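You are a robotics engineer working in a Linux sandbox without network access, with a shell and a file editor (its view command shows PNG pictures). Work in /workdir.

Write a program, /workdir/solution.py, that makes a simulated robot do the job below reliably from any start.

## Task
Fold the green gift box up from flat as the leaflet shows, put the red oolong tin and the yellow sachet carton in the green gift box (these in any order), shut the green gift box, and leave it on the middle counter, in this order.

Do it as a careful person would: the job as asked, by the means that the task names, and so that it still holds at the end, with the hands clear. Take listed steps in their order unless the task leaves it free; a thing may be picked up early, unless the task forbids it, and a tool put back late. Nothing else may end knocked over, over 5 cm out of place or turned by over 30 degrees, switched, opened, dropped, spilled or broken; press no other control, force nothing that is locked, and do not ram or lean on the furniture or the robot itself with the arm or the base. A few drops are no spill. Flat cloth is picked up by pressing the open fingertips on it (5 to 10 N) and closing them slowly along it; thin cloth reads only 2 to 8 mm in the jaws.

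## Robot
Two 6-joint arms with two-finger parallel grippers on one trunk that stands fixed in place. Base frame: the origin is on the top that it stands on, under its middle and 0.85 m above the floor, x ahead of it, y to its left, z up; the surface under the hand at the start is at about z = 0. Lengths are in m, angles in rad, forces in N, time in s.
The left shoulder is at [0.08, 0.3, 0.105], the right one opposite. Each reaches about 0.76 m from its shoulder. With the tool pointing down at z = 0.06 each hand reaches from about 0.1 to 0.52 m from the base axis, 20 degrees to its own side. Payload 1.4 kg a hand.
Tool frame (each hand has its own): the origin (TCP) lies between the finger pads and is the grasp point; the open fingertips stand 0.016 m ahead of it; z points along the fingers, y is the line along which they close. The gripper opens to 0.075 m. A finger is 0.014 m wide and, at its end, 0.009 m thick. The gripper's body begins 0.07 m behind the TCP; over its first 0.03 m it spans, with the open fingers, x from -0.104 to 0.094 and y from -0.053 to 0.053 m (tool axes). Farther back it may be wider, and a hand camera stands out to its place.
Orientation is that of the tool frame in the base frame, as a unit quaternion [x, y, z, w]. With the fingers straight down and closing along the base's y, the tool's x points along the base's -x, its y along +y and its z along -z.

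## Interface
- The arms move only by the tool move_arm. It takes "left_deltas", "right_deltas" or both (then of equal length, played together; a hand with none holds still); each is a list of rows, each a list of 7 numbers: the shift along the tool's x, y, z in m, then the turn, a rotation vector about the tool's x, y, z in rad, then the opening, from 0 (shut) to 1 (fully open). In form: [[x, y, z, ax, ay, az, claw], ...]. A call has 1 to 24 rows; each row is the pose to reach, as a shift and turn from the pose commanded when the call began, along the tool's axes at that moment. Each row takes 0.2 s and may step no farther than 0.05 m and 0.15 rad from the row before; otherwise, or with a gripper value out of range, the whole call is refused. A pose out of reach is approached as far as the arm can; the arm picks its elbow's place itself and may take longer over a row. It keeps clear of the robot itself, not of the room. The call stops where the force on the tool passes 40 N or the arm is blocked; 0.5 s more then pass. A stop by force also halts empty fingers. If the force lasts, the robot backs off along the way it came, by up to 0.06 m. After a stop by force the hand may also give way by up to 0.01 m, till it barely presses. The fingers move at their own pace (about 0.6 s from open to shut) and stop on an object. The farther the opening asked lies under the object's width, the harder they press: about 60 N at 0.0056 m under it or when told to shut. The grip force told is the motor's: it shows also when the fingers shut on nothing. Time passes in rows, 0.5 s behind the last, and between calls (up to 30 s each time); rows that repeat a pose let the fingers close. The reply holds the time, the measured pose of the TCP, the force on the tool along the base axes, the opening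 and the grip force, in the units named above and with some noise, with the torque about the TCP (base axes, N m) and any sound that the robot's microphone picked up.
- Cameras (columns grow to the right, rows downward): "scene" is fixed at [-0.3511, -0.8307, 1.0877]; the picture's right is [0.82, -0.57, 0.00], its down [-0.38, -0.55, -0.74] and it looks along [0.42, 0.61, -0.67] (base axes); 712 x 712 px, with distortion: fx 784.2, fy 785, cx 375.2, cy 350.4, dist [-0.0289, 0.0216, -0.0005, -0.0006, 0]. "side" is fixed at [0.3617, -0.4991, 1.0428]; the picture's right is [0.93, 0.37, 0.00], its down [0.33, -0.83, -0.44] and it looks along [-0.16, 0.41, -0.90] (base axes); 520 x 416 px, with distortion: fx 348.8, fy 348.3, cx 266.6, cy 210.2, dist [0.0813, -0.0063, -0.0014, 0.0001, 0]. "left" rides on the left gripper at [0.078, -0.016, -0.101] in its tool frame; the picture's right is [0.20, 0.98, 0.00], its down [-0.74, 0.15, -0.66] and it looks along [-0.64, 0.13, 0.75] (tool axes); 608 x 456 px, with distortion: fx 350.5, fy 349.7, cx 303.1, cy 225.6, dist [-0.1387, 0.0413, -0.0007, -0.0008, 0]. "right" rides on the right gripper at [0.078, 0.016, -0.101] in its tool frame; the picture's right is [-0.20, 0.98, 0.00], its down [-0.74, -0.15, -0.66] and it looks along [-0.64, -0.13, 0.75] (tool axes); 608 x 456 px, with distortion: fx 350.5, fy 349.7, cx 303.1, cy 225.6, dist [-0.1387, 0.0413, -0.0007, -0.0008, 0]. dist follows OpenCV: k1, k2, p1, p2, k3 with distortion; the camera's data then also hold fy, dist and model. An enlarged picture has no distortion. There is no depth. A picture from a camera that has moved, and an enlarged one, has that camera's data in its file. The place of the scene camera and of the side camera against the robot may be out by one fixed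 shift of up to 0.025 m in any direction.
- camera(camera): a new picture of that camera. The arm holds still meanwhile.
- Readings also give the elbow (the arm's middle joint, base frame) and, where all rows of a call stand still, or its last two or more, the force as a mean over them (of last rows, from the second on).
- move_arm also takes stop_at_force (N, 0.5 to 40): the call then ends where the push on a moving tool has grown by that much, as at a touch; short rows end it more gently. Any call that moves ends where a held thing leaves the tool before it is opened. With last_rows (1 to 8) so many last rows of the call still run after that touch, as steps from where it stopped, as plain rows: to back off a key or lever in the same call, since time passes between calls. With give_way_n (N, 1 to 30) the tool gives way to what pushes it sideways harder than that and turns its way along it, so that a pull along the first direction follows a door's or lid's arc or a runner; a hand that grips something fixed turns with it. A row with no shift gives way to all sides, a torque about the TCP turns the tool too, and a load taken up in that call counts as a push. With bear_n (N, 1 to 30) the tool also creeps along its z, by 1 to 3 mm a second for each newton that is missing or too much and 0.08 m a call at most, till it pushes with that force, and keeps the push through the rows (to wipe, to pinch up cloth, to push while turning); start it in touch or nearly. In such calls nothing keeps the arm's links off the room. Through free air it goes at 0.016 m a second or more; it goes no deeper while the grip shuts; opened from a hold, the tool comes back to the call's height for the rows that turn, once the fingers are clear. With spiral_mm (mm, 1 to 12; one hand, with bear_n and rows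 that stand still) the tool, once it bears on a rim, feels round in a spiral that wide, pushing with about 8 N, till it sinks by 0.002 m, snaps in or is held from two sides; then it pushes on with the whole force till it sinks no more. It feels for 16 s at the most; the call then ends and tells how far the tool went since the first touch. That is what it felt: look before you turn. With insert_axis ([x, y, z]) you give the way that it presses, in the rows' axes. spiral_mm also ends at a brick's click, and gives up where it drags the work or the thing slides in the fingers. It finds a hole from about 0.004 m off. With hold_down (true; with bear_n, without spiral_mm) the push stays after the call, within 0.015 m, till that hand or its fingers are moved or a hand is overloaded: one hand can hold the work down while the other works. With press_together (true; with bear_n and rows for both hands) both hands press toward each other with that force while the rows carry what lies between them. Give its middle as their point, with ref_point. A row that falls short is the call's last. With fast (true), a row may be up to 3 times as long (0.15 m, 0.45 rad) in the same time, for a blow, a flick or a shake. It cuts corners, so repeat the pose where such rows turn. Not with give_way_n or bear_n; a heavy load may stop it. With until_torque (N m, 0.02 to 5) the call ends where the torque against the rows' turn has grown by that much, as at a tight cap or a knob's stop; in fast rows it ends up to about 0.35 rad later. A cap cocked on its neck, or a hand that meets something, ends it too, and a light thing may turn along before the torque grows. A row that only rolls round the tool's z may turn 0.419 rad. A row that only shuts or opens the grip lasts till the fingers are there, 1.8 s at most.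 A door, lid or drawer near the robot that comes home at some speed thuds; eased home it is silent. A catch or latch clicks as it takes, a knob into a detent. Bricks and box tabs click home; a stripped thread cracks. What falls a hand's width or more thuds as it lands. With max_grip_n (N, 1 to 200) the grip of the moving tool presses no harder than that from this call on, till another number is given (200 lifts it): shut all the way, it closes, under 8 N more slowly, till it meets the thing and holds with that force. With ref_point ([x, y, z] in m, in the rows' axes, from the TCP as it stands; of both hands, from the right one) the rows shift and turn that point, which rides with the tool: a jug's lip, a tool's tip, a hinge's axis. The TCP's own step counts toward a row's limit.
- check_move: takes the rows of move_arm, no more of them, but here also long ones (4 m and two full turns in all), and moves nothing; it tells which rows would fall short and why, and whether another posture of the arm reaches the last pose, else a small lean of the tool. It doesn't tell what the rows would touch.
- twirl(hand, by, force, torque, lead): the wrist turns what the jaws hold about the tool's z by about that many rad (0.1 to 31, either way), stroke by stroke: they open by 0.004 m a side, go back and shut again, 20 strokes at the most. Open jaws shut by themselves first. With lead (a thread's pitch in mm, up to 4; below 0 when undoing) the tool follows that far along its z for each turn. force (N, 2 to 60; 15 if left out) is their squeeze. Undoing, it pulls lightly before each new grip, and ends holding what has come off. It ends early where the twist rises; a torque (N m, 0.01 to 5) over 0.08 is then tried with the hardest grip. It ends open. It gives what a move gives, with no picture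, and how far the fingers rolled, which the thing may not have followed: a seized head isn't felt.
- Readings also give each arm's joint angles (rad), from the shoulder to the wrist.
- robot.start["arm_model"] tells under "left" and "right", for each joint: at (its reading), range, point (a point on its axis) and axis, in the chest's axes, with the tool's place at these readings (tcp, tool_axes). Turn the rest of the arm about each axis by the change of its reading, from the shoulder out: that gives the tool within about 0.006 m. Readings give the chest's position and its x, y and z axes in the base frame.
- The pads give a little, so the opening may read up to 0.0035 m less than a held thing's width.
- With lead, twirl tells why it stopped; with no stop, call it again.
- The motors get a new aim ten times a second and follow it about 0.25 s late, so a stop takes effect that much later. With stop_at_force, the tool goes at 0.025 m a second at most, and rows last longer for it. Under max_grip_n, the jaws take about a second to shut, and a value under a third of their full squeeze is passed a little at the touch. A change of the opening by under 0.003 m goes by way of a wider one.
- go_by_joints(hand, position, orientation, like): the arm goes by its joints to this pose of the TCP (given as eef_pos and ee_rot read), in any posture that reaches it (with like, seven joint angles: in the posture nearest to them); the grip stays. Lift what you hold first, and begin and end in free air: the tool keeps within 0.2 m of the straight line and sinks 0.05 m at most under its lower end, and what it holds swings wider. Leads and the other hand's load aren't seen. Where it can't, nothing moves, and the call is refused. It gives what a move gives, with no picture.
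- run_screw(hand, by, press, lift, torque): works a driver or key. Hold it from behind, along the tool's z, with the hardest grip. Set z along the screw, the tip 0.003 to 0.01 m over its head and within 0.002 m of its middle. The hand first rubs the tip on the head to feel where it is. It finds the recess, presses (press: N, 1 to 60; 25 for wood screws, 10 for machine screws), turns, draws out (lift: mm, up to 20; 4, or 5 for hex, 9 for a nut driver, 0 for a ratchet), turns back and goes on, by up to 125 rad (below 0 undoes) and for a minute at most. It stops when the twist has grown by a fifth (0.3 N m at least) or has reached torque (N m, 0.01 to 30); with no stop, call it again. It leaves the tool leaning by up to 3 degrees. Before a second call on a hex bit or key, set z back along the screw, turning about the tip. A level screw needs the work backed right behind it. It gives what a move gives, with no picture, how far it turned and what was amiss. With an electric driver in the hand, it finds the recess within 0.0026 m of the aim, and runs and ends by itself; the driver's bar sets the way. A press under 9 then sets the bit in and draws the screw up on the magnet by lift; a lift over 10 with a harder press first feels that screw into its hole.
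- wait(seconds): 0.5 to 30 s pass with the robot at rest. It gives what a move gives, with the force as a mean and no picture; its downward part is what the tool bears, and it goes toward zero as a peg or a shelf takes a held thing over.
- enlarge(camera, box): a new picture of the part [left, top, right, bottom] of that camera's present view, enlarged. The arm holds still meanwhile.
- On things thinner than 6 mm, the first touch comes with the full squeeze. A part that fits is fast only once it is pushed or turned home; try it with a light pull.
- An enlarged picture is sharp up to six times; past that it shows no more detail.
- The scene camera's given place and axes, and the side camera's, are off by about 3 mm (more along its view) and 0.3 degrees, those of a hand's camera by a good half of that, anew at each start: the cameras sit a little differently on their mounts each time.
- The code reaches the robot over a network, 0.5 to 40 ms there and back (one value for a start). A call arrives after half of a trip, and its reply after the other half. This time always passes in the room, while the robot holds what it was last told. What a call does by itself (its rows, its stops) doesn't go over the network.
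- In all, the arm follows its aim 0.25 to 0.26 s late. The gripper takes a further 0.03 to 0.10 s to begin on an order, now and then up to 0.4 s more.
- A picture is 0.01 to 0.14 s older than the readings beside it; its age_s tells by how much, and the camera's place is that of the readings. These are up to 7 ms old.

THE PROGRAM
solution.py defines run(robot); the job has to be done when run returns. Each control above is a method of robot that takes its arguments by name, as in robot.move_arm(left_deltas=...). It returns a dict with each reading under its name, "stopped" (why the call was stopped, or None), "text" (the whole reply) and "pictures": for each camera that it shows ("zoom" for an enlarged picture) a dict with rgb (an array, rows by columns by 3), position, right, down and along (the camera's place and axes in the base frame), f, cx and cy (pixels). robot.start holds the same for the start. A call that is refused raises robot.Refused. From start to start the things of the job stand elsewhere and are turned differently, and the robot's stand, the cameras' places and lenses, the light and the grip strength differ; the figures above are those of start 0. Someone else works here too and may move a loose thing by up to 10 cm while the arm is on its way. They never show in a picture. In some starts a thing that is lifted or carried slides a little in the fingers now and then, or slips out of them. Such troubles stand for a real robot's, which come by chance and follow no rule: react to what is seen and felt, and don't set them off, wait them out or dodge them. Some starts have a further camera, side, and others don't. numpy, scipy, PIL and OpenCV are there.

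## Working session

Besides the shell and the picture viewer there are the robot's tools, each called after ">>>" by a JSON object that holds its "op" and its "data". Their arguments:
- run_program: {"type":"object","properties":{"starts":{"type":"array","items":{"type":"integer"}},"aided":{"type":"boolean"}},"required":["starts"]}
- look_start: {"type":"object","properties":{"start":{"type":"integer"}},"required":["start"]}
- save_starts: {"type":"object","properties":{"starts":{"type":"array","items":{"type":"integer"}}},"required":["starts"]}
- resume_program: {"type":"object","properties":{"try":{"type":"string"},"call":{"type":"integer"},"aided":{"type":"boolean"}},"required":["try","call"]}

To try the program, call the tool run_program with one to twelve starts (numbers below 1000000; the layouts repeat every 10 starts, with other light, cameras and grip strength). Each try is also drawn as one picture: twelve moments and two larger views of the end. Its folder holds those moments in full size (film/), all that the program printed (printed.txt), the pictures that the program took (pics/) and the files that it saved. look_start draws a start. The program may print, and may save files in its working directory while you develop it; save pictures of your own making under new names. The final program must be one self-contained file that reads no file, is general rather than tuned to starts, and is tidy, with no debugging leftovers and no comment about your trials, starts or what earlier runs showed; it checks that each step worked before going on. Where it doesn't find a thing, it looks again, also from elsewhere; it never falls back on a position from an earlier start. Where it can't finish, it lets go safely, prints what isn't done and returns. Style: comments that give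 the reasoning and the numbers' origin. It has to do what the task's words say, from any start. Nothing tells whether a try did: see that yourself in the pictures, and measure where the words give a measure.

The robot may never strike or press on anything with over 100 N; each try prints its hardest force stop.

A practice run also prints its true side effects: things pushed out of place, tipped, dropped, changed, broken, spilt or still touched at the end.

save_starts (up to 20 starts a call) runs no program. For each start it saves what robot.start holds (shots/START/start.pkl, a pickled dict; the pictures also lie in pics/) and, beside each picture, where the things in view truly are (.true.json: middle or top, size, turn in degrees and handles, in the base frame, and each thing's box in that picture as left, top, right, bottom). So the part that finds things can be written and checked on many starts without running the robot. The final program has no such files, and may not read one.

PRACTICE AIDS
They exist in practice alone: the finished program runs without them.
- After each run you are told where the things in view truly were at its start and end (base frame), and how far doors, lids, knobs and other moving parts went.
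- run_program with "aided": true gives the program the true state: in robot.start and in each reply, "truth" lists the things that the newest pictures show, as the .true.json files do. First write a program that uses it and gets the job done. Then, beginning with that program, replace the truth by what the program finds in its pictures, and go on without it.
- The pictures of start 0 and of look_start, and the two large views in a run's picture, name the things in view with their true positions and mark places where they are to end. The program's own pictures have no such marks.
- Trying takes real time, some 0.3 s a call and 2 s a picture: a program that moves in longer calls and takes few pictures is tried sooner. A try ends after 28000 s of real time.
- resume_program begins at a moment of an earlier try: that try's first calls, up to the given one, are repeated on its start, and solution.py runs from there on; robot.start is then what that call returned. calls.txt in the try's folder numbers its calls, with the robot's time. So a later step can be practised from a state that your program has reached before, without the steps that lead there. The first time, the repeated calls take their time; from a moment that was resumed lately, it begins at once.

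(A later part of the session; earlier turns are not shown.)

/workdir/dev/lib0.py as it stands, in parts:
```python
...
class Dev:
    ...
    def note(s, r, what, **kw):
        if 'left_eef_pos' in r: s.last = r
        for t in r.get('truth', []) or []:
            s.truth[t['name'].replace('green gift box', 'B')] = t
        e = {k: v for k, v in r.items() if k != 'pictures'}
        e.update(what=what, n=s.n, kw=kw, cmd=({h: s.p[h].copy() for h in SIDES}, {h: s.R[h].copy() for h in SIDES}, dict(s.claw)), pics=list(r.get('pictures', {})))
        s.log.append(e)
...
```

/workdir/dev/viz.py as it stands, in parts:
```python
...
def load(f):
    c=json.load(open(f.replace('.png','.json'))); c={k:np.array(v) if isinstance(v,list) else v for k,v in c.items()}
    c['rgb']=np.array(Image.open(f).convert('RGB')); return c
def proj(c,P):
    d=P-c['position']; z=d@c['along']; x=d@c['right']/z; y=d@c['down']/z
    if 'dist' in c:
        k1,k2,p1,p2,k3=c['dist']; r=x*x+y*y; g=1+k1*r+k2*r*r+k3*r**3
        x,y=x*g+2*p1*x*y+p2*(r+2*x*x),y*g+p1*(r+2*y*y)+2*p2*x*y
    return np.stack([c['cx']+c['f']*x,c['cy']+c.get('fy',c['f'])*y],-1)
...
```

View /tmp/m.png

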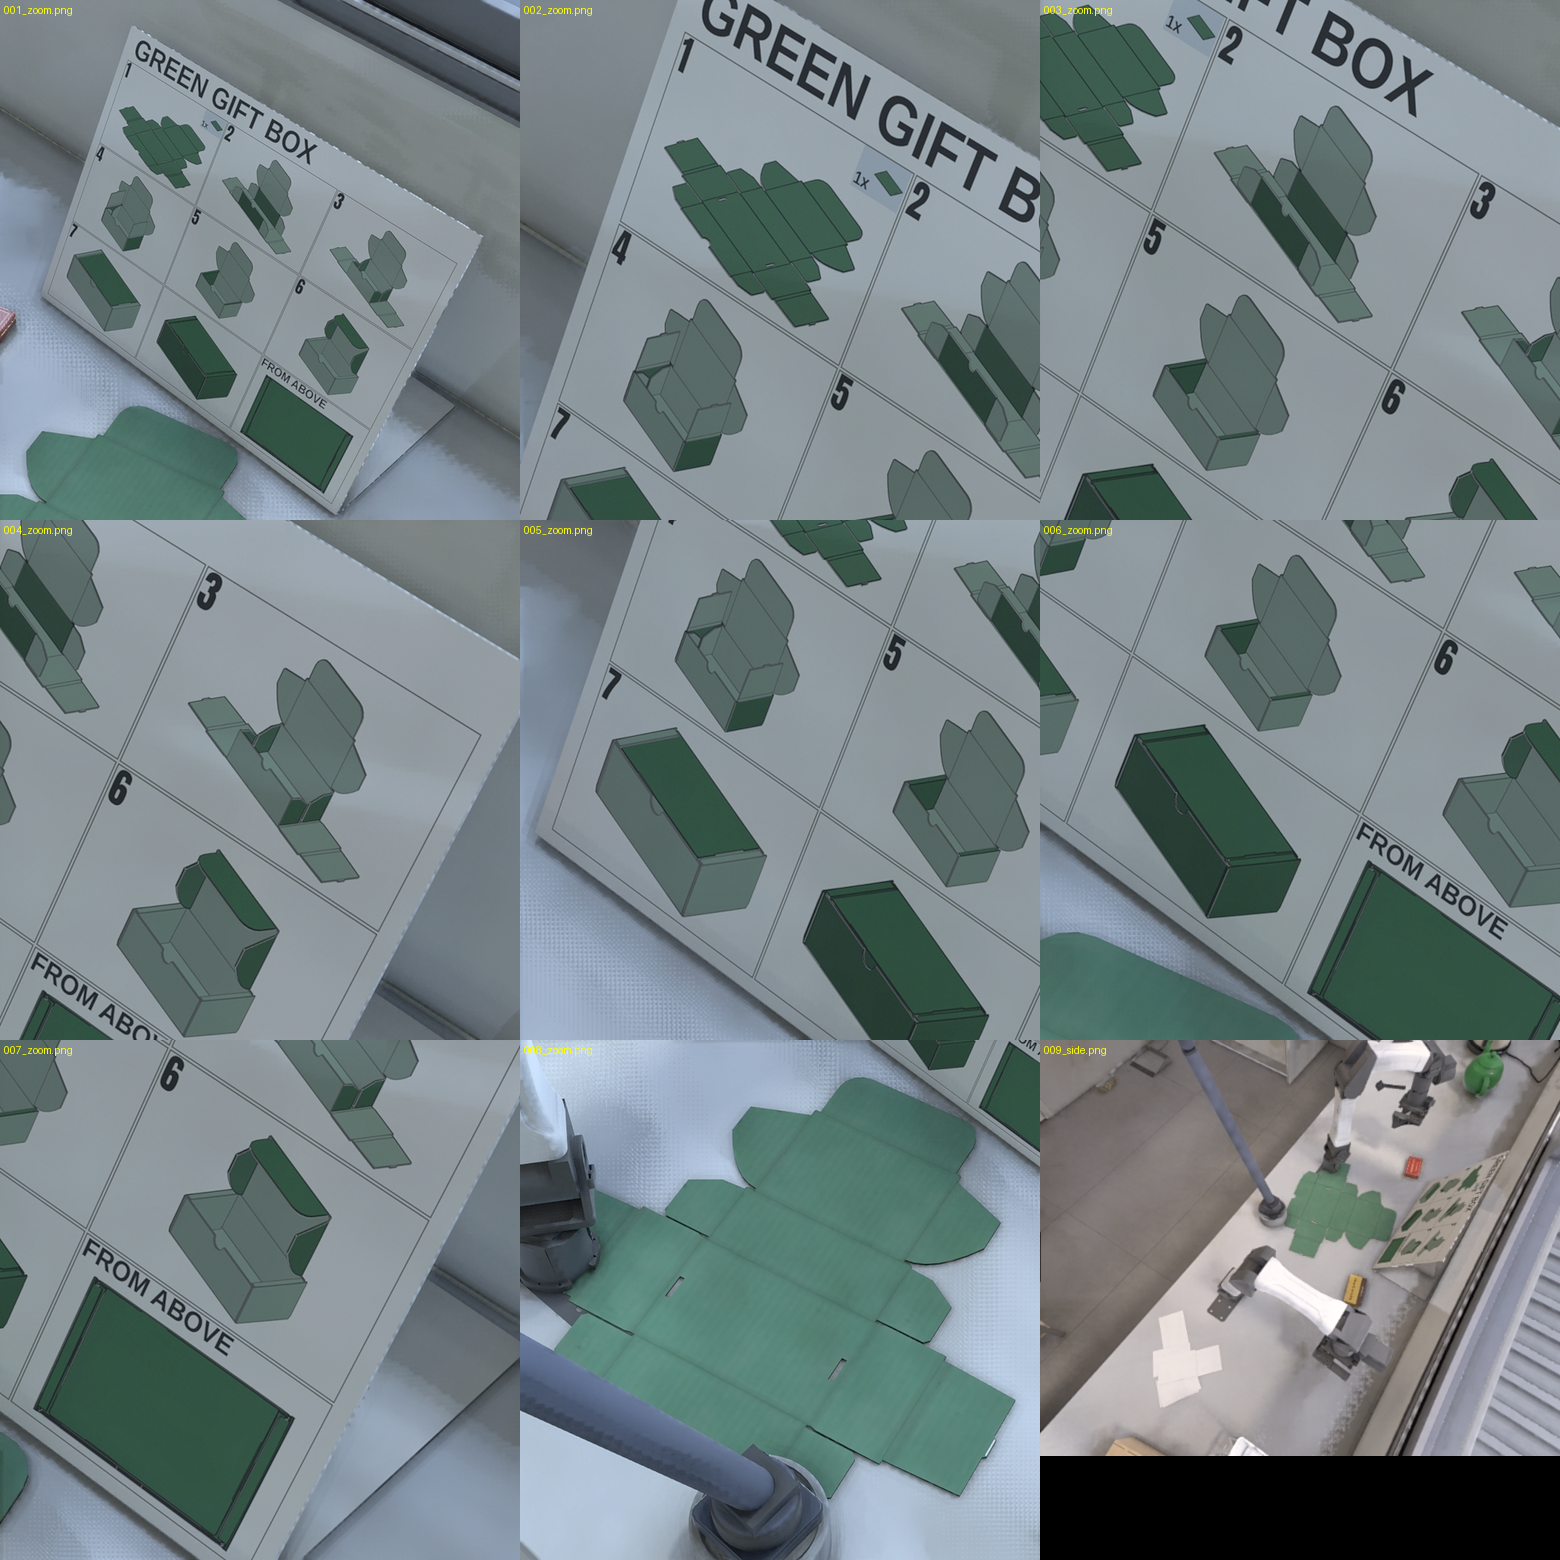

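```bash
mkdir -p /workdir/dev && cd /workdir/dev && cat > box.py <<'EOF'
import cv2
import numpy as np
from scipy.spatial.transform import Rotation as Rot
CARD = 3.0
def _both(half): return half + [(u, -v) for u, v in half[::-1]]
def _panels():
    notch = [(-112.5 + 11 * np.cos(a), 11 * np.sin(a)) for a in np.radians([15, 45, 70, 90])]
    P = {'floor': (None, None, _both([(-51.4, 83.3), (51.4, 83.3)])),
         'front': ('floor', (-51.4, 0), _both(notch + [(-112.5, 80), (-51.4, 80)])),
         'back': ('floor', (51.4, 0), _both([(51.4, 80), (112.5, 80)])),
         'lid': ('back', (112.5, 0), _both([(112.5, 72.3), (212.1, 72.3)])),
         'tuck': ('lid', (212.1, 0), _both([(212.1, 67), (246, 67), (253.7, 65.5), (260.1, 61.1), (264.5, 54.7), (266, 47)]))}
    ear = [(54.5, 80), (54.5, 123), (58.5, 127.3), (93.5, 127.3), (108, 103), (109.7, 80)]
    wing = [(114, 72.3), (118, 87), (127, 100), (140, 112), (155.5, 122.5), (185.5, 122.5), (204, 72.3)]
    for s, k in ((1, 'L'), (-1, 'R')):
        m = lambda pts, t=1: [(t * u, s * v) for u, v in pts]
        P['fear' + k] = ('front', (0, s * 80), m(ear, -1))
        P['bear' + k] = ('back', (0, s * 80), m(ear))
        P['wing' + k] = ('lid', (0, s * 72.3), m(wing))
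        P['outer' + k] = ('floor', (0, s * 83.3), m([(-52, 83.3), (-52, 144.3), (52, 144.3), (52, 83.3)]))
        P['top' + k] = ('outer' + k, (0, s * 144.3), m([(-48.5, 144.3), (-48.5, 151), (48.5, 151), (48.5, 144.3)]))
        P['inner' + k] = ('top' + k, (0, s * 151), m([(-48.2, 151), (-45, 209.5), (-10, 209.5), (-8, 212.5), (8, 212.5), (10, 209.5), (45, 209.5), (48.2, 151)]))
    return P
PANELS = _panels(); NAMES = list(PANELS); HINGES = NAMES[1:]
def pose(p=(0, 0, 0), R=np.eye(3)):
    T = np.eye(4); T[:3, :3] = R; T[:3, 3] = p; return T
def rot(v): return cv2.Rodrigues(np.asarray(v, float))[0]
def apply(T, P): return np.asarray(P, float) @ T[:3, :3].T + T[:3, 3]
def inv(T): return pose(-T[:3, :3].T @ T[:3, 3], T[:3, :3].T)
def flat_pose(x, y, yaw): return pose((x, y, 0), rot([0, 0, np.radians(yaw)]))
def hinge(n):
    c = np.array([*PANELS[n][1], CARD / 2]); out = np.sign([c[0], c[1], 0])
    return c, np.cross(out, [0, 0, 1.]), out
HINGE = {n: hinge(n) for n in HINGES}
def fold(B, ang):
    T = {'floor': B}
    for n in HINGES:
        c, a, _ = HINGE[n]; R = rot(a * np.radians(ang.get(n, 0)))
        T[n] = T[PANELS[n][0]] @ pose(c - R @ c, R)
    return T
RES = 4
def _raster():
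    im = np.full((460 * RES, 400 * RES), 255, np.uint8)
    for i, n in enumerate(NAMES):
        cv2.fillPoly(im, [np.round(((np.array(PANELS[n][2]) + [120, 230]) * RES - .5) * 16).astype(np.int32)], i, shift=4)
    return im
RASTER = _raster()
def label(u, v):
    return RASTER[np.clip((v + 230) * RES, 0, 460 * RES - 1).astype(int), np.clip((u + 120) * RES, 0, 400 * RES - 1).astype(int)]
def cast(T, eye, D):
    "first face along each ray: distance, panel (-1 none), and whether it is a printed face (else a cut edge)"
    t = np.full(len(D), np.inf); who = np.full(len(D), -1); face = np.zeros(len(D), bool)
    for i, n in enumerate(NAMES):
        R = T[n][:3, :3]; e = (eye - T[n][:3, 3]) @ R; d = D @ R
        dz = np.where(abs(d[:, 2]) < 1e-9, 1e-9, d[:, 2])
        for z, out in ((CARD, 1), (0, -1)):
            s = (z - e[2]) / dz
            hit = (s > 0) & (s < t) & (label(e[0] + s * d[:, 0], e[1] + s * d[:, 1]) == i)
            t[hit] = s[hit]; who[hit] = i; face[hit] = (e[2] - z) * out > 0
    return t, who, face
def _rims(step=3.):
    out = []
    for i, n in enumerate(NAMES):
        poly = np.array(PANELS[n][2], float)
        for a, b in zip(poly, np.roll(poly, -1, 0)):
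            L = np.linalg.norm(b - a)
            if L < 6: continue
            t = (b - a) / L; k = max(1, int((L - 3) / step))
            for s in 1.5 + (np.arange(k) + .5) * (L - 3) / k:
                p = a + t * s; m = np.array([-t[1], t[0]])
                if label(*(p + m * .8)) == i: m = -m
                if label(*(p + m * .8)) == 255: out.append((i, *p, *m))
    return np.array(out)
RIMS = _rims()
class Cam:
    def __init__(s, c):
        s.rgb = c['rgb']; s.T = pose(np.array(c['position']) * 1e3, Rot.from_matrix(np.c_[c['right'], c['down'], c['along']]).as_matrix())
        s.f = np.array([c['f'], c.get('fy', c['f'])]); s.c = np.array([c['cx'], c['cy']]); s.k = np.array(c.get('dist', [0] * 5), float)
        s.size = np.array(s.rgb.shape[1::-1])
    def pix(s, P, T=None):
        Q = apply(inv(s.T if T is None else T), P); z = np.maximum(Q[..., 2], 1e-6)
        x, y = np.clip(Q[..., 0] / z, -1.6, 1.6), np.clip(Q[..., 1] / z, -1.6, 1.6)
        k1, k2, p1, p2, k3 = s.k; r = x * x + y * y; g = 1 + r * (k1 + r * (k2 + r * k3))
        return np.stack([x * g + 2 * p1 * x * y + p2 * (r + 2 * x * x), y * g + p1 * (r + 2 * y * y) + 2 * p2 * x * y], -1) * s.f + s.c
    def rays(s, uv, T=None):
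        q = cv2.undistortPoints(((np.asarray(uv, float) - s.c) / s.f).reshape(-1, 1, 2), np.eye(3), s.k)[:, 0]
        D = np.c_[q, np.ones(len(q))] @ (s.T if T is None else T)[:3, :3].T
        return D / np.linalg.norm(D, axis=1)[:, None]
def edges(cam, C, T):
    "visible rim points where a printed face borders on something that is not green"
    eye = C[:3, 3]; idx = RIMS[:, 0].astype(int); M = np.array([T[n] for n in NAMES])[idx]
    ez = np.einsum('ij,ij->i', eye - M[:, :3, 3], M[:, :3, 2])
    L = np.c_[RIMS[:, 1:3], np.where(ez > CARD / 2, CARD, 0)]; N = np.c_[RIMS[:, 3:], np.zeros(len(L))]
    P = np.einsum('ijk,ik->ij', M[:, :3, :3], L) + M[:, :3, 3]; N = np.einsum('ijk,ik->ij', M[:, :3, :3], N)
    uv = cam.pix(P, C); t = cam.pix(P + np.cross(N, M[:, :3, 2]), C) - uv
    n = np.c_[-t[:, 1], t[:, 0]] / (np.linalg.norm(t, axis=1)[:, None] + 1e-9)
    n *= np.sign(np.sum(n * (cam.pix(P + N, C) - uv), 1))[:, None]
    ok = (uv > 5).all(1) & (uv < cam.size - 6).all(1) & (np.linalg.norm(t, axis=1) > .1)
    idx, L, P, uv, n = idx[ok], L[ok], P[ok], uv[ok], n[ok]
    if not len(idx): return idx, L, uv, n
    _, who, face = cast(T, eye, cam.rays(uv - 2.5 * n, C)); ok = (who == idx) & face
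    _, who, face = cast(T, eye, cam.rays(uv + 2 * n, C)); ok &= ~face
    return idx[ok], L[ok], uv[ok], n[ok]
def greenness(rgb):
    f = rgb.astype(np.float32) + 4
    return np.log(f[..., 1]) - .5 * np.log(f[..., 0] * f[..., 2]), f[..., 1] - .5 * (f[..., 0] + f[..., 2])
def seek(g, ch, uv, n, k):
    s = np.arange(-k - 3, k + 3.1, .5); Q = (uv[:, None] + s[None, :, None] * n[:, None]).astype(np.float32)
    G = cv2.remap(g, Q[..., 0], Q[..., 1], 1, borderMode=cv2.BORDER_REPLICATE); C = cv2.remap(ch, Q[..., 0], Q[..., 1], 1, borderMode=cv2.BORDER_REPLICATE)
    sc = G[:, :-10] - G[:, 10:]; e = (C[:, 3:-7] - C[:, 7:-3]) * (sc > .5) * (1 - .4 * abs(s[5:-5]) / k)
    i = np.argmax(e, 1); r = np.arange(len(i))
    return s[5:-5][i], e[r, i] > 0
def fitcam(cam, B, ang, piv, ks=(30, 18, 10, 6, 4, 4)):
    "true camera pose against a known box"
    from scipy.optimize import least_squares
    T = fold(B, ang); g, ch = greenness(cam.rgb); g = np.clip(g / .25, 0, 1); x = np.zeros(6)
    def C(x): R = rot(x[3:]); return pose(piv - R @ piv + x[:3], R) @ cam.T
    for k in ks:
        idx, L, uv, n = edges(cam, C(x), T)
        if len(idx) < 10: return cam.T, x, 9, 0, uv
        d, ok = seek(g, ch, uv, n, k)
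        M = np.array([T[m] for m in NAMES])[idx[ok]]; P = np.einsum('ijk,ik->ij', M[:, :3, :3], L[ok]) + M[:, :3, 3]
        tg = (uv + d[:, None] * n)[ok]; n = n[ok]
        r = least_squares(lambda x: np.r_[np.sum((cam.pix(P, C(x)) - tg) * n, 1), x[:3] / 10, x[3:] / .1], x, loss='cauchy', f_scale=max(.7, k / 6), x_scale=[1] * 3 + [.005] * 3); x = r.x
    return C(x), x, np.median(abs(r.fun)), int(ok.sum()), uv
TRUE = {'front wall': 'front', 'back wall': 'back', 'lid': 'lid', 'tuck flap': 'tuck'}
for _s, _k in (('left', 'L'), ('right', 'R')):
    TRUE.update({_s + ' ' + a: b + _k for a, b in (('front ear', 'fear'), ('back ear', 'bear'), ('lid wing', 'wing'), ('outer wall', 'outer'), ('wall top', 'top'), ('inner wall', 'inner'))})
def from_truth(things):
    th = {t['name']: t for t in things}; b = th['green gift box']
    return flat_pose(b['centre'][0] * 1e3, b['centre'][1] * 1e3, b['yaw'] + 90), {v: th['green gift box ' + k]['now'] for k, v in TRUE.items() if 'green gift box ' + k in th}
EOF
python3 - <<'EOF'
import sys,json,glob,pickle,time
sys.path.insert(0,'/workdir/dev')
from box import *
from viz import load
np.set_printoptions(precision=2,suppress=True,linewidth=200)
for s in range(10):
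    th={}
    for f in glob.glob(f'/workdir/shots/{s}/pics/*.true.json'):
        for t in json.load(open(f))['things']: th[t['name']]=t
    print(s,[ (n[:9],t.get('centre',t.get('top')),t.get('yaw'),t.get('size') if 'leaf' in n else '') for n,t in th.items() if n in('green gift box','gift box leaflet','red oolong tin','yellow sachet carton')])
print({n:(t.get('centre',t.get('top')),t.get('size')) for n,t in th.items() if 'gift box' not in n})
print(len(RIMS))
EOF
```

```text
0 [('green gif', [0.097, 0.134, 0.002], -96.0, ''), ('red oolon', [0.303, 0.415, 0.009], 27.0, ''), ('yellow sa', [0.279, -0.076, 0.009], -88.0, ''), ('gift box ', [0.501, 0.184, 0.133], -90.0, [0.42, 0.193, 0.265])]
1 [('green gif', [0.147, 0.045, 0.002], -122.0, ''), ('red oolon', [0.187, 0.395, 0.009], -172.0, ''), ('yellow sa', [0.318, -0.242, 0.009], 147.0, '')]
2 [('green gif', [0.115, 0.104, 0.002], -89.0, ''), ('red oolon', [0.262, 0.338, 0.009], 163.0, ''), ('yellow sa', [0.218, -0.121, 0.009], -13.0, ''), ('gift box ', [0.498, 0.1, 0.133], -90.0, [0.42, 0.193, 0.265])]
3 [('green gif', [0.133, 0.041, 0.002], -84.0, ''), ('red oolon', [0.328, 0.323, 0.009], -174.0, ''), ('yellow sa', [0.315, -0.208, 0.009], -25.0, ''), ('gift box ', [0.498, 0.119, 0.133], -90.0, [0.42, 0.193, 0.265])]
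4 [('green gif', [0.108, 0.108, 0.002], -92.0, ''), ('red oolon', [0.233, 0.341, 0.009], 123.0, ''), ('yellow sa', [0.248, -0.098, 0.009], -125.0, ''), ('gift box ', [0.502, 0.128, 0.133], -90.0, [0.42, 0.193, 0.265])]
5 [('green gif', [0.139, 0.029, 0.002], -93.0, ''), ('red oolon', [0.27, 0.369, 0.009], 16.0, ''), ('yellow sa', [0.25, -0.222, 0.009], -67.0, ''), ('gift box ', [0.502, 0.092, 0.133], -90.0, [0.42, 0.193, 0.265])]
6 [('green gif', [0.122, 0.132, 0.002], -77.0, ''), ('red oolon', [0.328, 0.458, 0.009], 105.0, ''), ('yellow sa', [0.387, -0.088, 0.009], 106.0, '')]
7 [('green gif', [0.096, 0.127, 0.002], -88.0, ''), ('red oolon', [0.297, 0.433, 0.009], -178.0, ''), ('yellow sa', [0.194, -0.14, 0.009], -164.0, '')]
8 [('green gif', [0.064, 0.15, 0.002], -80.0, ''), ('red oolon', [0.26, 0.398, 0.009], 19.0, ''), ('yellow sa', [0.242, -0.176, 0.009], 88.0, ''), ('gift box ', [0.451, 0.119, 0.133], -91.0, [0.42, 0.193, 0.265])]
9 [('green gif', [0.133, 0.069, 0.002], -102.0, ''), ('red oolon', [0.289, 0.321, 0.009], 114.0, ''), ('yellow sa', [0.372, -0.156, 0.009], 23.0, ''), ('gift box ', [0.504, 0.117, 0.133], -90.0, [0.42, 0.193, 0.265])]
{'red oolong tin': ([0.289, 0.321, 0.009], [0.088, 0.052, 0.017]), 'yellow sachet carton': ([0.372, -0.156, 0.009], [0.094, 0.055, 0.017]), 'middle counter': ([0.23, 0.02, 0.0], [1.04, 0.64])}
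554
```

```bash
cd /workdir/dev && cat > lib1.py <<'EOF'
import json, pickle, time, glob
np.set_printoptions(precision=1, suppress=True, linewidth=200)
SIDES = ('left', 'right')
X, Y, Z = np.eye(3)
def unit(v): return np.asarray(v, float) / np.linalg.norm(v)
def turn(axis, deg): return rot(unit(axis) * np.radians(deg))
def rv(R): return Rot.from_matrix(R).as_rotvec()
def tool(z, x):
    z = unit(z); x = unit(x - z * np.dot(x, z)); return np.c_[x, np.cross(z, x), z]
def lean(d, t): return unit(d) * np.sin(np.radians(t)) - Z * np.cos(np.radians(t))
def at(p, R, tip=(0, 0, 16)): return pose(np.asarray(p, float) - R @ tip, R)
def about(c, axis, deg): R = turn(axis, deg); return pose(c - R @ c, R)
def mix(A, B, f): return pose(A[:3, 3] + f * (B[:3, 3] - A[:3, 3]), A[:3, :3] @ rot(f * rv(A[:3, :3].T @ B[:3, :3])))
def reading(r, h): return pose(np.array(r[h + '_eef_pos']) * 1e3, Rot.from_quat(r[h + '_ee_rot']).as_matrix())
FOOT = {'left': np.array([60., 300, 105]), 'right': np.array([60., -300, 105])}
L1, L2, BEND, L4, L5, OFF = 264., 252.3, .2403, 74., 166.4, 43.9
LO = np.array([-2.58, -1.5359, .0349, -1.5359, -1.5359, -2.0595]); HI = np.array([2.58, 2.0595, 3.0543, 1.5359, 1.5359, 2.0595])
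def rz(a): c, s = np.cos(a), np.sin(a); return np.array([[c, -s, 0], [s, c, 0], [0, 0, 1]])
def ry(a): c, s = np.cos(a), np.sin(a); return np.array([[c, 0, s], [0, 1, 0], [-s, 0, c]])
def rx(a): c, s = np.cos(a), np.sin(a); return np.array([[1, 0, 0], [0, c, -s], [0, s, c]])
def canon(h, j):
    m = -1 if h == 'left' else 1
    return np.array([m * j[0], j[1], j[3], j[4], m * (j[5] - np.pi / 2), m * j[6]])
def fk(h, q, full=False):
    A = rz(q[0]); S = FOOT[h] + A @ [20, 0, 0]
    E = S + A @ ry(q[1]) @ [0, 0, L1]
    W = E + A @ ry(q[1] + q[2] - BEND) @ [0, 0, L2]
    B = A @ ry(q[1] + q[2] + q[3]); P5 = W + B @ [0, 0, L4]
    R = B @ rx(q[4]) @ rz(q[5]); p = P5 + R @ [OFF, 0, L5]
    return (pose(p, R), S, E, W, P5, A, B) if full else pose(p, R)
def ik(h, T):
    p, R = T[:3, 3], T[:3, :3]
    P5 = p - R @ [OFF, 0, L5] - FOOT[h]
    q1 = np.arctan2(P5[1], P5[0]); M = rz(-q1) @ R
    q5 = -np.arcsin(M[1, 2]); pitch = np.arctan2(M[0, 2], M[2, 2]) % (2 * np.pi)
    q6 = np.arctan2(M[1, 0], M[1, 1])
    r = np.hypot(P5[0], P5[1]) - 20 - L4 * np.sin(pitch); z = P5[2] - L4 * np.cos(pitch)
    c = (r * r + z * z - L1 * L1 - L2 * L2) / (2 * L1 * L2)
    e = np.arccos(np.clip(c, -1, 1)); q2 = np.arctan2(r, z) - np.arctan2(L2 * np.sin(e), L1 + L2 * np.cos(e))
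    q = np.array([q1, q2, e + BEND, pitch - q2 - e - BEND, q5, q6])
    return q, min(np.min(q - LO), np.min(HI - q), (.97 - c) * 4)
class Dev:
    def __init__(s, robot):
        s.s0 = robot.start; s.r = robot; s.log = []; s.n = 0; s.last = robot.start; s.truth = {}; s.keep = {}
        s.cmd = {h: reading(robot.start, h) for h in SIDES}; s.claw = {h: 1. for h in SIDES}
        s.note(robot.start, 'start')
    def note(s, r, what, **kw):
        if 'left_eef_pos' in r: s.last = r
        for t in r.get('truth', []) or []: s.truth[t['name']] = t
        e = {k: v for k, v in r.items() if k != 'pictures'}
        e.update(what=what, n=s.n, kw=kw, state=pickle.dumps((s.cmd, s.claw, s.keep)), pics=list(r.get('pictures', {})))
        s.log.append(e)
    def save(s): pickle.dump(s.log, open('log.pkl', 'wb'))
    def call(s, name, **kw):
        if s.log: s.log[-1]['state'] = s.state0 if hasattr(s, 'state0') else pickle.dumps((s.cmd, s.claw, s.keep))
        s.__dict__.pop('state0', None)
        s.n += 1; r = getattr(s.r, name)(**kw); s.note(r, name, **kw)
        for l in r['text'].split('\n'):
            if any(w in l for w in ('sound', 'click', 'heard', 'thud')): print('SOUND', s.n, l[:200])
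        return r
    def read(s, h): return reading(s.last, h)
    def width(s, h): return s.last[h + '_gripper_width'] * 1e3
    def show(s, h, tag=''):
        C, M = s.cmd[h], s.read(h)
        print(s.n, tag, h[0], 't%.0f' % s.last['time_s'], 'at', M[:3, 3], 'lag', M[:3, 3] - C[:3, 3], np.degrees(rv(M[:3, :3] @ C[:3, :3].T)), 'F', np.round(s.last[h + '_wrist_force']), 'w%.1f' % s.width(h), 'g%.0f' % s.last[h + '_finger_force'], (s.last['stopped'] or '')[:80])
    def joints(s, h, T):
        s.state0 = pickle.dumps((s.cmd, s.claw, s.keep)); s.cmd[h] = T.copy()
        return s.call('go_by_joints', hand=h, position=(T[:3, 3] / 1e3).tolist(), orientation=Rot.from_matrix(T[:3, :3]).as_quat().tolist())
    def go(s, step=40, rad=.14, hold=0, **kw):
        ways = {h: kw.pop(h) for h in SIDES if h in kw}; rows = {h: [] for h in ways}
        cur = {h: (s.cmd[h], s.claw[h]) for h in ways}
        for i in range(len(next(iter(ways.values())))):
            nxt = {}
            for h in ways:
                w = ways[h][i]; w = w if isinstance(w, tuple) else (w, None)
                nxt[h] = tuple(c if x is None else x for c, x in zip(cur[h], w))
            k = max(1, *[int(np.ceil(max(np.linalg.norm(nxt[h][0][:3, 3] - cur[h][0][:3, 3]) / step, np.linalg.norm(rv(cur[h][0][:3, :3].T @ nxt[h][0][:3, :3])) / rad) - 1e-9)) for h in ways])
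            for j in range(1, k + 1):
                for h in ways: rows[h].append((mix(cur[h][0], nxt[h][0], j / k), cur[h][1] + j / k * (nxt[h][1] - cur[h][1])))
            cur = nxt
        for h in ways: rows[h] += [rows[h][-1]] * hold
        for a in range(0, len(next(iter(rows.values()))), 24):
            args = {}; s.state0 = pickle.dumps((s.cmd, s.claw, s.keep))
            for h in ways:
                part = rows[h][a:a + 24]; I = inv(s.cmd[h])
                args[h + '_deltas'] = [[*map(float, (I @ T)[:3, 3] / 1e3), *map(float, rv((I @ T)[:3, :3])), float(np.clip(c, 0, 1))] for T, c in part]
                s.cmd[h], s.claw[h] = part[-1]
            r = s.call('move_arm', **args, **kw)
            if r['stopped']:
                print('STOP', s.n, r['stopped'][:130])
                for h in (SIDES if '40 N' in r['stopped'] else ways): s.cmd[h] = s.read(h)
                break
        return r
    def look(s, h): return Cam(s.call('camera', camera=h)['pictures'][h])
    def zoom(s, p, size=200, cam='scene'):
        c = Cam(s.s0['pictures'][cam]); x, y = c.pix(np.array(p, float)); k = c.f[0] * size / np.linalg.norm(p - c.T[:3, 3]) / 2; W, H = c.size
        return s.call('enlarge', camera=cam, box=[int(max(0, x - k)), int(max(0, y - k * H / W)), int(min(W, x + k)), int(min(H, y + k * H / W))])
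    def box(s): return from_truth(s.truth.values())
    def angles(s):
        B, a = s.box(); b = s.truth['green gift box']
        return '%s %.0f t%s | ' % (np.array(b['centre']) * 1e3, b['yaw'] + 90, b['tilt']) + ' '.join('%s=%.1f' % (n, v) for n, v in sorted(a.items()) if abs(v) > .5)
def resume(robot, name, n):
    f = glob.glob('/workdir/runs/%s*' % name)[0]; log = pickle.load(open(f + '/log.pkl', 'rb'))
    d = Dev.__new__(Dev); d.r = robot; d.n = n; d.log = [x for x in log if x['n'] <= n]; d.truth = {}
    d.cmd, d.claw, d.keep = pickle.loads(d.log[-1]['state'])
    for x in d.log:
        if 'left_eef_pos' in x: d.last = x
        for t in x.get('truth', []) or []: d.truth[t['name']] = t
    d.s0 = pickle.load(open('/workdir/shots/%s/start.pkl' % f.split('start')[-1].split('_')[0], 'rb'))
    return d
EOF
cat > b.sh <<'EOF'
#!/bin/bash
cd /workdir/dev; cat box.py lib1.py "$@" > ../solution.py; python3 -m py_compile ../solution.py
EOF
cat > all.py <<'EOF'
exec(open('/workdir/dev/box.py').read()); exec(open('/workdir/dev/lib1.py').read())
from viz import load
from PIL import Image
def shots(D):
    "(log entry, last readings, truth so far, Cam) for every picture of a run"
    D=glob.glob('/workdir/runs/%s*'%D)[0]; L=pickle.load(open(D+'/log.pkl','rb')); th={}; out=[]
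    fs=sorted(f for f in glob.glob(D+'/pics/*.png') if '/000_' not in f); es=[]
    for e in L:
        if 'left_eef_pos' in e: last=e
        for t in e.get('truth',[]) or []: th[t['name']]=t
        if e['what'] in('camera','enlarge'): es.append((e,last,dict(th)))
    return [(*x,f) for x,f in zip(es[-len(fs):],fs)]
EOF
cat > e5.py <<'EOF'
def run(robot):
    d = Dev(robot); rng = np.random.default_rng(1)
    try:
        B, _ = d.box(); c = apply(B, [60, 0, 0])
        for h, sg in (('left', 1), ('right', -1)):
            home = d.cmd[h].copy(); k = 0
            while k < 14:
                p = np.array([rng.uniform(150, 290), c[1] + rng.uniform(-120, 120), rng.uniform(40, 120)])
                a, b = rng.uniform(0, 6.28, 2); R = tool(lean([np.cos(a), np.sin(a), 0], rng.uniform(0, 45)), np.array([np.cos(b), np.sin(b), 0]))
                T = at(p, R); q, m = ik(h, T)
                pts = apply(T, [[95, 0, -100], [-100, 40, -70], [-100, -40, -70], [-44, 0, -220], [0, 45, 16], [0, -45, 16]])
                if m < .1 or pts[:, 2].min() < 25 or pts[:, 0].max() > 380 or np.hypot(pts[:, 0], pts[:, 1]).min() < 130: continue
                eye = apply(T, [78, 0, -101]); ax = R @ [-.64, 0, .75]; hit = eye - ax * eye[2] / ax[2]
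                if ax[2] > -.5 or np.linalg.norm(hit - c) > 130: continue
                k += 1
                try:
                    d.go(**{h: [pose([0, 0, max(0, 110 - d.cmd[h][2, 3])]) @ d.cmd[h]]})
                    d.joints(h, pose([0, 0, max(0, 110 - T[2, 3])]) @ T); d.go(**{h: [T]}); d.look(h); d.show(h)
                except robot.Refused as e: print('refused', e); d.cmd[h] = d.read(h)
            d.go(**{h: [pose([0, 0, max(0, 110 - d.cmd[h][2, 3])]) @ d.cmd[h]]}); d.joints(h, home)
    finally:
        d.save()
EOF
./b.sh e5.py
```

```text
(no output)
```

>>> {"op": "run_program", "data": {"starts": [3,4], "aided": true}}

```text
start 3: the program ran to its end; ended at 82 s after 114 calls; force stops 0; side effects: none; picture: runs/013_start3/film.png
truly, at the start (base frame, m): green gift box middle [0.133, 0.041, 0.002], turned -84.0 degrees; red oolong tin middle [0.328, 0.323, 0.009], turned -174.0 degrees; green gift box inside top [0.137, 0.041, 0.003], turned -84.0 degrees; yellow sachet carton middle [0.315, -0.208, 0.009], turned -25.0 degrees; middle counter top [0.23, 0.02, 0.0], turned -90.0 degrees; gift box leaflet middle [0.498, 0.119, 0.133], turned -90.0 degrees; green gift box left lid wing middle [0.284, 0.152, 0.002], turned to 0.0 degrees (shut 90.0, open 0.0); green gift box tuck flap middle [0.371, 0.067, 0.002], turned to -0.0 degrees (shut 90.0, open 0.0); green gift box left back ear middle [0.202, 0.152, 0.002], turned to 0.0 degrees (shut 90.0, open 0.0); green gift box lid middle [0.294, 0.059, 0.002], turned to -0.0 degrees (shut 90.0, open 0.0); green gift box right lid wing middle [0.305, -0.035, 0.002], turned to 0.0 degrees (shut 90.0, open 0.0); green gift box right inner wall middle [0.153, -0.139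, 0.002], turned to -0.0 degrees (shut 90.0, open 0.0); green gift box left inner wall middle [0.113, 0.221, 0.002], turned to -0.0 degrees (shut 90.0, open 0.0); green gift box right back ear middle [0.224, -0.052, 0.002], turned to 0.0 degrees (shut 90.0, open 0.0); green gift box left wall top middle [0.117, 0.188, 0.002], turned to -0.0 degrees (shut 90.0, open 0.0); green gift box back wall middle [0.215, 0.05, 0.002], turned to -0.0 degrees (shut 90.0, open 0.0)
truly, at the end (base frame, m): green gift box middle [0.133, 0.041, 0.002], turned -84.0 degrees; red oolong tin middle [0.328, 0.323, 0.009], turned -174.0 degrees; green gift box inside top [0.137, 0.041, 0.003], turned -84.0 degrees; yellow sachet carton middle [0.315, -0.208, 0.009], turned -25.0 degrees; middle counter top [0.23, 0.02, 0.0], turned -90.0 degrees; gift box leaflet middle [0.498, 0.119, 0.133], turned -90.0 degrees; green gift box left lid wing middle [0.284, 0.152, 0.002], turned to 0.0 degrees (shut 90.0, open 0.0); green gift box tuck flap middle [0.371, 0.067, 0.002], turned to -0.0 degrees (shut 90.0, open 0.0); green gift box left back ear middle [0.202, 0.152, 0.002], turned to 0.0 degrees (shut 90.0, open 0.0); green gift box lid middle [0.294, 0.059, 0.002], turned to -0.0 degrees (shut 90.0, open 0.0); green gift box right lid wing middle [0.305, -0.035, 0.002], turned to 0.0 degrees (shut 90.0, open 0.0); green gift box right inner wall middle [0.153, -0.139, 0.002], turned to -0.0 degrees (shut 90.0, open 0.0); green gift box left inner wall middle [0.113, 0.221, 0.002], turned to -0.0 degrees (shut 90.0, open 0.0); green gift box right back ear middle [0.224, -0.052, 0.002], turned to 0.0 degrees (shut 90.0, open 0.0); green gift box left wall top middle [0.117, 0.188, 0.002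], turned to -0.0 degrees (shut 90.0, open 0.0); green gift box back wall middle [0.215, 0.05, 0.002], turned to -0.0 degrees (shut 90.0, open 0.0)
truly, parts that move: green gift box left lid wing turns from 90 (shut) to 0 (open) degrees: 0 at the start, 0 to 0 on the way, 0 at the end; green gift box tuck flap turns from 90 (shut) to 0 (open) degrees: -0 at the start, -0 to -0 on the way, -0 at the end; green gift box left back ear turns from 90 (shut) to 0 (open) degrees: 0 at the start, 0 to 0 on the way, 0 at the end; green gift box lid turns from 90 (shut) to 0 (open) degrees: -0 at the start, -0 to -0 on the way, -0 at the end; green gift box right lid wing turns from 90 (shut) to 0 (open) degrees: 0 at the start, 0 to 0 on the way, 0 at the end; green gift box right inner wall turns from 90 (shut) to 0 (open) degrees: -0 at the start, -0 to -0 on the way, -0 at the end; green gift box left inner wall turns from 90 (shut) to 0 (open) degrees: -0 at the start, -0 to -0 on the way, -0 at the end; green gift box right back ear turns from 90 (shut) to 0 (open) degrees: 0 at the start, 0 to 0 on the way, 0 at the end
 119.1  82.5] lag [-2.3  4.   3. ] [1.3 0.2 0.3] F [1. 1. 2.] w75.4 g0 
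12  l t8 at [245.9  50.9  64.8] lag [-2.3  3.7  2.7] [ 0.6  0.9 -0.2] F [-2.  1.  2.] w75.4 g0 
16  l t11 at [216.6 118.9  79.9] lag [-4.   1.4  0.4] [ 0.7  1.2 -0.8] F [-0.  1.  1.] w75.4 g0 
20  l t15 at [247.2  41.6  71.5] lag [-4.4  5.9 -0.8] [1.2 1.2 0.2] F [-0.  0.  2.] w75.4 g0 
24  l t18 at [204.  112.7  60. ] lag [-2.3  4.8  3. ] [ 0.8  0.3 -0.6] F [ 1. -0.  2.] w75.4 g0 
28  l t21 at [157.3 167.9  97.5] lag [-2.1  2.2  0.1] [ 1.   0.1 -0.4] F [ 2. -0.  2.] w75.4 g0 
32  l t24 at [168.6  55.7  71.5] lag [-3.4  4.3  4.1] [0.8 0.9 0.7] F [-1. -0.  2.] w75.4 g0 
refused it found no way there; nothing moved
38  l t27 at [189.4 -49.7 115.7] lag [-1.2 -0.8  0.4] [-0.3  0.1 -0.7] F [-3.  6. -3.] w75.4 g0 
42  l t30 at [176.9  28.9  93.3] lag [-3.2  1.9  0.2] [0.5 0.7 0.8] F [ 1. -2.  2.] w75.4 g0 
46  l t33 at [237.6 161.6  84. ] lag [-2.7  5.   0.2] [1.2 0.5 0.5] F [-1.  0.  1.] w75.4 g0 
50  l t36 at [183.1 -10.6  96.6] lag [-1.   2.8  2.5] [ 0.6 -0.3 -0.8] F [-0.  1.  2.] w75.4 g0 
54  l t39 at [172.4 118.6  77.4] lag [-4.2  2.5 -0.4] [ 1.   1.1 -0.7] F [ 0. -0.  2.] w75.4 g0 
60  r t44 at [206.   12.3 134.1] lag [0.1 1.2 0.2] [0.4 0.2 0.5] F [-3. -6. -4.] w74.9 g0 
64  r t46 at [244.   57.5  89.9] lag [-3.9 -4.7  0.3] [-1.1  0.9 -0.6] F [2. 7. 1.] w74.9 g0 
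68  r t49 at [175.6  23.2  97. ] lag [ 0.7 -3.5 -0.6] [-0.6  0.1  0.4] F [2. 5. 1.] w74.9 g0 
72  r t52 at [204.9 -61.5 104.8] lag [-0.8 -0.9  0.7] [-1.1  0.1 -0.3] F [3. 1. 2.] w74.9 g0 
76  r t54 at [205.6  -3.7 108.5] lag [-1.3  0.9  0.7] [ 0.4  0.5 -0.5] F [-0. -0.  2.] w74.9 g0 
80  r t57 at [226.8  88.4  82.5] lag [-0.4 -3.3  1.1] [-0.8  0.2  0.6] F [2. 6. 2.] w74.9 g0 
84  r t61 at [251.5  11.7 114.8] lag [-1.3 -0.8 -1.6] [-0.3  0.6 -0.5] F [2. 5. 2.] w74.9 g0 
88  r t63 at [237.2  25.7  63.5] lag [-2.1 -5.4  2.9] [-1.1  0.1  0.5] F [-0.  0.  2.] w74.9 g0 
92  r t66 at [175.4 -75.9 120.9] lag [-0.2 -1.9 -1.4] [-0.6 -0.3  0.6] F [3. 1. 1.] w74.9 g0 
96  r t69 at [192.1  34.2  85.9] lag [-2.8 -4.2  1.7] [-0.8  0.7 -0.5] F [-0.  1.  2.] w74.9 g0 
100  r t72 at [241.7   2.5 102.9] lag [-0.2 -3.  -0.8] [-0.9  0.1 -0.8] F [3. 6. 3.] w74.9 g0 
104  r t75 at [214.3  61.2 123.9] lag [-0.2 -1.8 -2.6] [-0.8 -0.5  0.4] F [4. 4. 1.] w74.9 g0 
108  r t77 at [205.7 -16.2 107.8] lag [ 0.7 -1.  -0.3] [-0.7  0.1 -0.7] F [2. 1. 2.] w74.9 g0 
112  r t80 at [215.1 -15.5  78.1] lag [-1.8 -2.2  4.7] [-0.6  0.5 -0.6] F [-1. -1.  2.] w74.9 g0

start 4: the program ran to its end; ended at 81 s after 116 calls; force stops 0; side effects: none; picture: runs/013_start4/film.png
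truly, at the start (base frame, m): green gift box middle [0.108, 0.108, 0.002], turned -92.0 degrees; red oolong tin middle [0.233, 0.341, 0.009], turned 123.0 degrees; green gift box inside top [0.112, 0.108, 0.003], turned -92.0 degrees; yellow sachet carton middle [0.248, -0.098, 0.009], turned -125.0 degrees; middle counter top [0.23, 0.02, 0.0], turned -90.0 degrees; gift box leaflet middle [0.502, 0.128, 0.133], turned -90.0 degrees; green gift box left lid wing middle [0.273, 0.197, 0.002], turned to 0.0 degrees (shut 90.0, open 0.0); green gift box tuck flap middle [0.347, 0.101, 0.002], turned to -0.0 degrees (shut 90.0, open 0.0); green gift box left back ear middle [0.191, 0.208, 0.002], turned to 0.0 degrees (shut 90.0, open 0.0); green gift box lid middle [0.27, 0.103, 0.002], turned to -0.0 degrees (shut 90.0, open 0.0); green gift box back wall middle [0.19, 0.105, 0.002], turned to -0.0 degrees (shut 90.0, open 0.0); green gift box left inner wall middle [0.113, 0.289, 0.002], turned to -0.0 degrees (shut 90.0, open 0.0); green gift box left wall top middle [0.112, 0.256, 0.002], turned to -0.0 degrees (shut 90.0, open 0.0); green gift box left outer wall middle [0.111, 0.222, 0.002], turned to -0.0 degrees (shut 90.0, open 0.0); green gift box right lid wing middle [0.267, 0.009, 0.002], turned to 0.0 degrees (shut 90.0, open 0.0); green gift box right back ear middle [0.185, 0.003, 0.002], turned to 0.0 degrees (shut 90.0, open 0.0)
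truly, at the end (base frame, m): green gift box middle [0.108, 0.108, 0.002], turned -92.0 degrees; red oolong tin middle [0.233, 0.341, 0.009], turned 123.0 degrees; green gift box inside top [0.112, 0.108, 0.003], turned -92.0 degrees; yellow sachet carton middle [0.248, -0.098, 0.009], turned -125.0 degrees; middle counter top [0.23, 0.02, 0.0], turned -90.0 degrees; gift box leaflet middle [0.502, 0.128, 0.133], turned -90.0 degrees; green gift box left lid wing middle [0.273, 0.197, 0.002], turned to 0.0 degrees (shut 90.0, open 0.0); green gift box tuck flap middle [0.347, 0.101, 0.002], turned to -0.0 degrees (shut 90.0, open 0.0); green gift box left back ear middle [0.191, 0.208, 0.002], turned to 0.0 degrees (shut 90.0, open 0.0); green gift box lid middle [0.27, 0.103, 0.002], turned to -0.0 degrees (shut 90.0, open 0.0); green gift box back wall middle [0.19, 0.105, 0.002], turned to -0.0 degrees (shut 90.0, open 0.0); green gift box left inner wall middle [0.113, 0.289, 0.002], turned to -0.0 degrees (shut 90.0, open 0.0); green gift box left wall top middle [0.112, 0.256, 0.002], turned to -0.0 degrees (shut 90.0, open 0.0); green gift box left outer wall middle [0.111, 0.222, 0.002], turned to -0.0 degrees (shut 90.0, open 0.0); green gift box right lid wing middle [0.267, 0.009, 0.002], turned to 0.0 degrees (shut 90.0, open 0.0); green gift box right back ear middle [0.185, 0.003, 0.002], turned to 0.0 degrees (shut 90.0, open 0.0)
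truly, parts that move: green gift box left lid wing turns from 90 (shut) to 0 (open) degrees: 0 at the start, 0 to 0 on the way, 0 at the end; green gift box tuck flap turns from 90 (shut) to 0 (open) degrees: -0 at the start, -0 to -0 on the way, -0 at the end; green gift box left back ear turns from 90 (shut) to 0 (open) degrees: 0 at the start, 0 to 0 on the way, 0 at the end; green gift box lid turns from 90 (shut) to 0 (open) degrees: -0 at the start, -0 to -0 on the way, -0 at the end; green gift box back wall turns from 90 (shut) to 0 (open) degrees: -0 at the start, -0 to -0 on the way, -0 at the end; green gift box left inner wall turns from 90 (shut) to 0 (open) degrees: -0 at the start, -0 to -0 on the way, -0 at the end; green gift box left wall top turns from 90 (shut) to 0 (open) degrees: -0 at the start, -0 to -0 on the way, -0 at the end; green gift box left outer wall turns from 90 (shut) to 0 (open) degrees: -0 at the start, -0 to -0 on the way, -0 at the end
4] F [0. 1. 2.] w75.1 g0 
12  l t9 at [161.  146.1  85.8] lag [-4.7  3.   0.3] [ 0.9  0.4 -0.5] F [0. 2. 2.] w75.1 g0 
16  l t12 at [243.2 109.2  64.7] lag [-5.   3.3  2.6] [0.6 0.9 0.4] F [-1. -0.  2.] w75.1 g0 
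20  l t15 at [203.9 169.4  61.2] lag [-2.4  2.8  4.2] [ 0.9  0.8 -0.7] F [-0.  1.  2.] w75.1 g0 
24  l t18 at [167.8 114.6  69.2] lag [-4.2  4.6  1.8] [0.7 0.9 0.4] F [0. 1. 1.] w75.1 g0 
28  l t21 at [166.   34.3  69.9] lag [-1.1  3.9  2.9] [ 0.9  0.3 -0.7] F [-1.  0.  1.] w75.1 g0 
32  l t24 at [164.8  78.2  64.5] lag [-4.4  3.9  1.4] [0.8 1.  0.6] F [-1.  0.  2.] w75.1 g0 
36  l t26 at [177.8  88.8  95.3] lag [-2.3  3.2  2.2] [ 0.4  0.9 -0.7] F [0. 1. 1.] w75.1 g0 
40  l t28 at [164.8  83.4  85.6] lag [-3.   3.9  2.5] [ 0.7  1.  -0.5] F [-0. -0.  2.] w75.1 g0 
44  l t31 at [183.7  49.1  95.6] lag [-0.4  3.8  1.5] [ 0.7 -0.1 -0.7] F [0. 1. 2.] w75.1 g0 
48  l t33 at [170.6 105.2  88.9] lag [-4.1  2.5  2.8] [ 0.5  1.  -0.5] F [2. 1. 3.] w75.1 g0 
52  l t36 at [175.6 101.6  90.4] lag [-2.4  3.7  1.4] [1.1 0.6 0.5] F [-1. -0.  3.] w75.1 g0 
56  l t38 at [175.4 104.5  89.3] lag [-3.2  3.2  2.5] [0.6 0.9 0.4] F [-0. -0.  3.] w75.1 g0 
62  r t43 at [173.9  82.2  96.8] lag [-1.  -3.1 -0.8] [-0.9 -0.2  0.7] F [3. 5. 1.] w75.1 g0 
66  r t46 at [251.4  95.6  70.7] lag [-1.6 -5.8 -0.6] [-1.5  0.8 -0.3] F [-0. -0.  2.] w75.1 g0 
70  r t48 at [206.4  -3.9 103.5] lag [ 0.7 -2.  -0.6] [-0.5 -0.4  0.2] F [2. 1. 2.] w75.1 g0 
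74  r t51 at [205.   54.8 109.5] lag [-1.9  0.8  1.7] [ 0.6  0.6 -0.3] F [-0. -1.  1.] w75.1 g0 
78  r t53 at [186.4  69.3  73.2] lag [-1.2 -1.4  3. ] [-0.7  0.6  0.5] F [-0.  1.  1.] w75.1 g0 
82  r t56 at [216.6 119.7  63.6] lag [ 1.2 -2.7  1.8] [-0.7  0.2 -0.5] F [-0.  0.  3.] w75.1 g0 
86  r t59 at [251.9  72.6 116.5] lag [-0.9  1.4  0.1] [0.6 0.4 0.3] F [-2. -8. -3.] w75.1 g0 
90  r t61 at [238.5  84.   60.1] lag [-0.8 -5.8 -0.5] [-1.3  0.   0.5] F [1. 4. 1.] w75.1 g0 
94  r t64 at [256.9  89.2  98.6] lag [-0.4 -2.8 -1.4] [-1.2  0.1 -0.5] F [3. 6. 2.] w75.1 g0 
98  r t67 at [173.1   4.4  68.7] lag [-3.  -4.6  1.9] [-0.8  0.5  0.3] F [-0. -2.  2.] w75.1 g0 
102  r t70 at [218.8 122.7  96.5] lag [ 0.9 -3.  -2.1] [-0.7 -0.1 -0.5] F [ 2. 10.  2.] w75.1 g0 
106  r t72 at [176.2 -16.9 120.2] lag [ 0.6 -1.5 -2.1] [-0.6 -0.1  0.1] F [5. 3. 1.] w75.1 g0 
110  r t75 at [240.4  63.  105.1] lag [-1.5 -1.1  1.4] [-0.3  0.7 -0.4] F [-1. -0.  3.] w75.1 g0 
114  r t78 at [205.1  41.5 106.4] lag [ 0.1 -2.  -1.7] [-0.9 -0.5  0.2] F [3. 2. 2.] w75.1 g0
```

```bash
cd /workdir; ls runs | tail -2
```

```text
013_start3
013_start4
```

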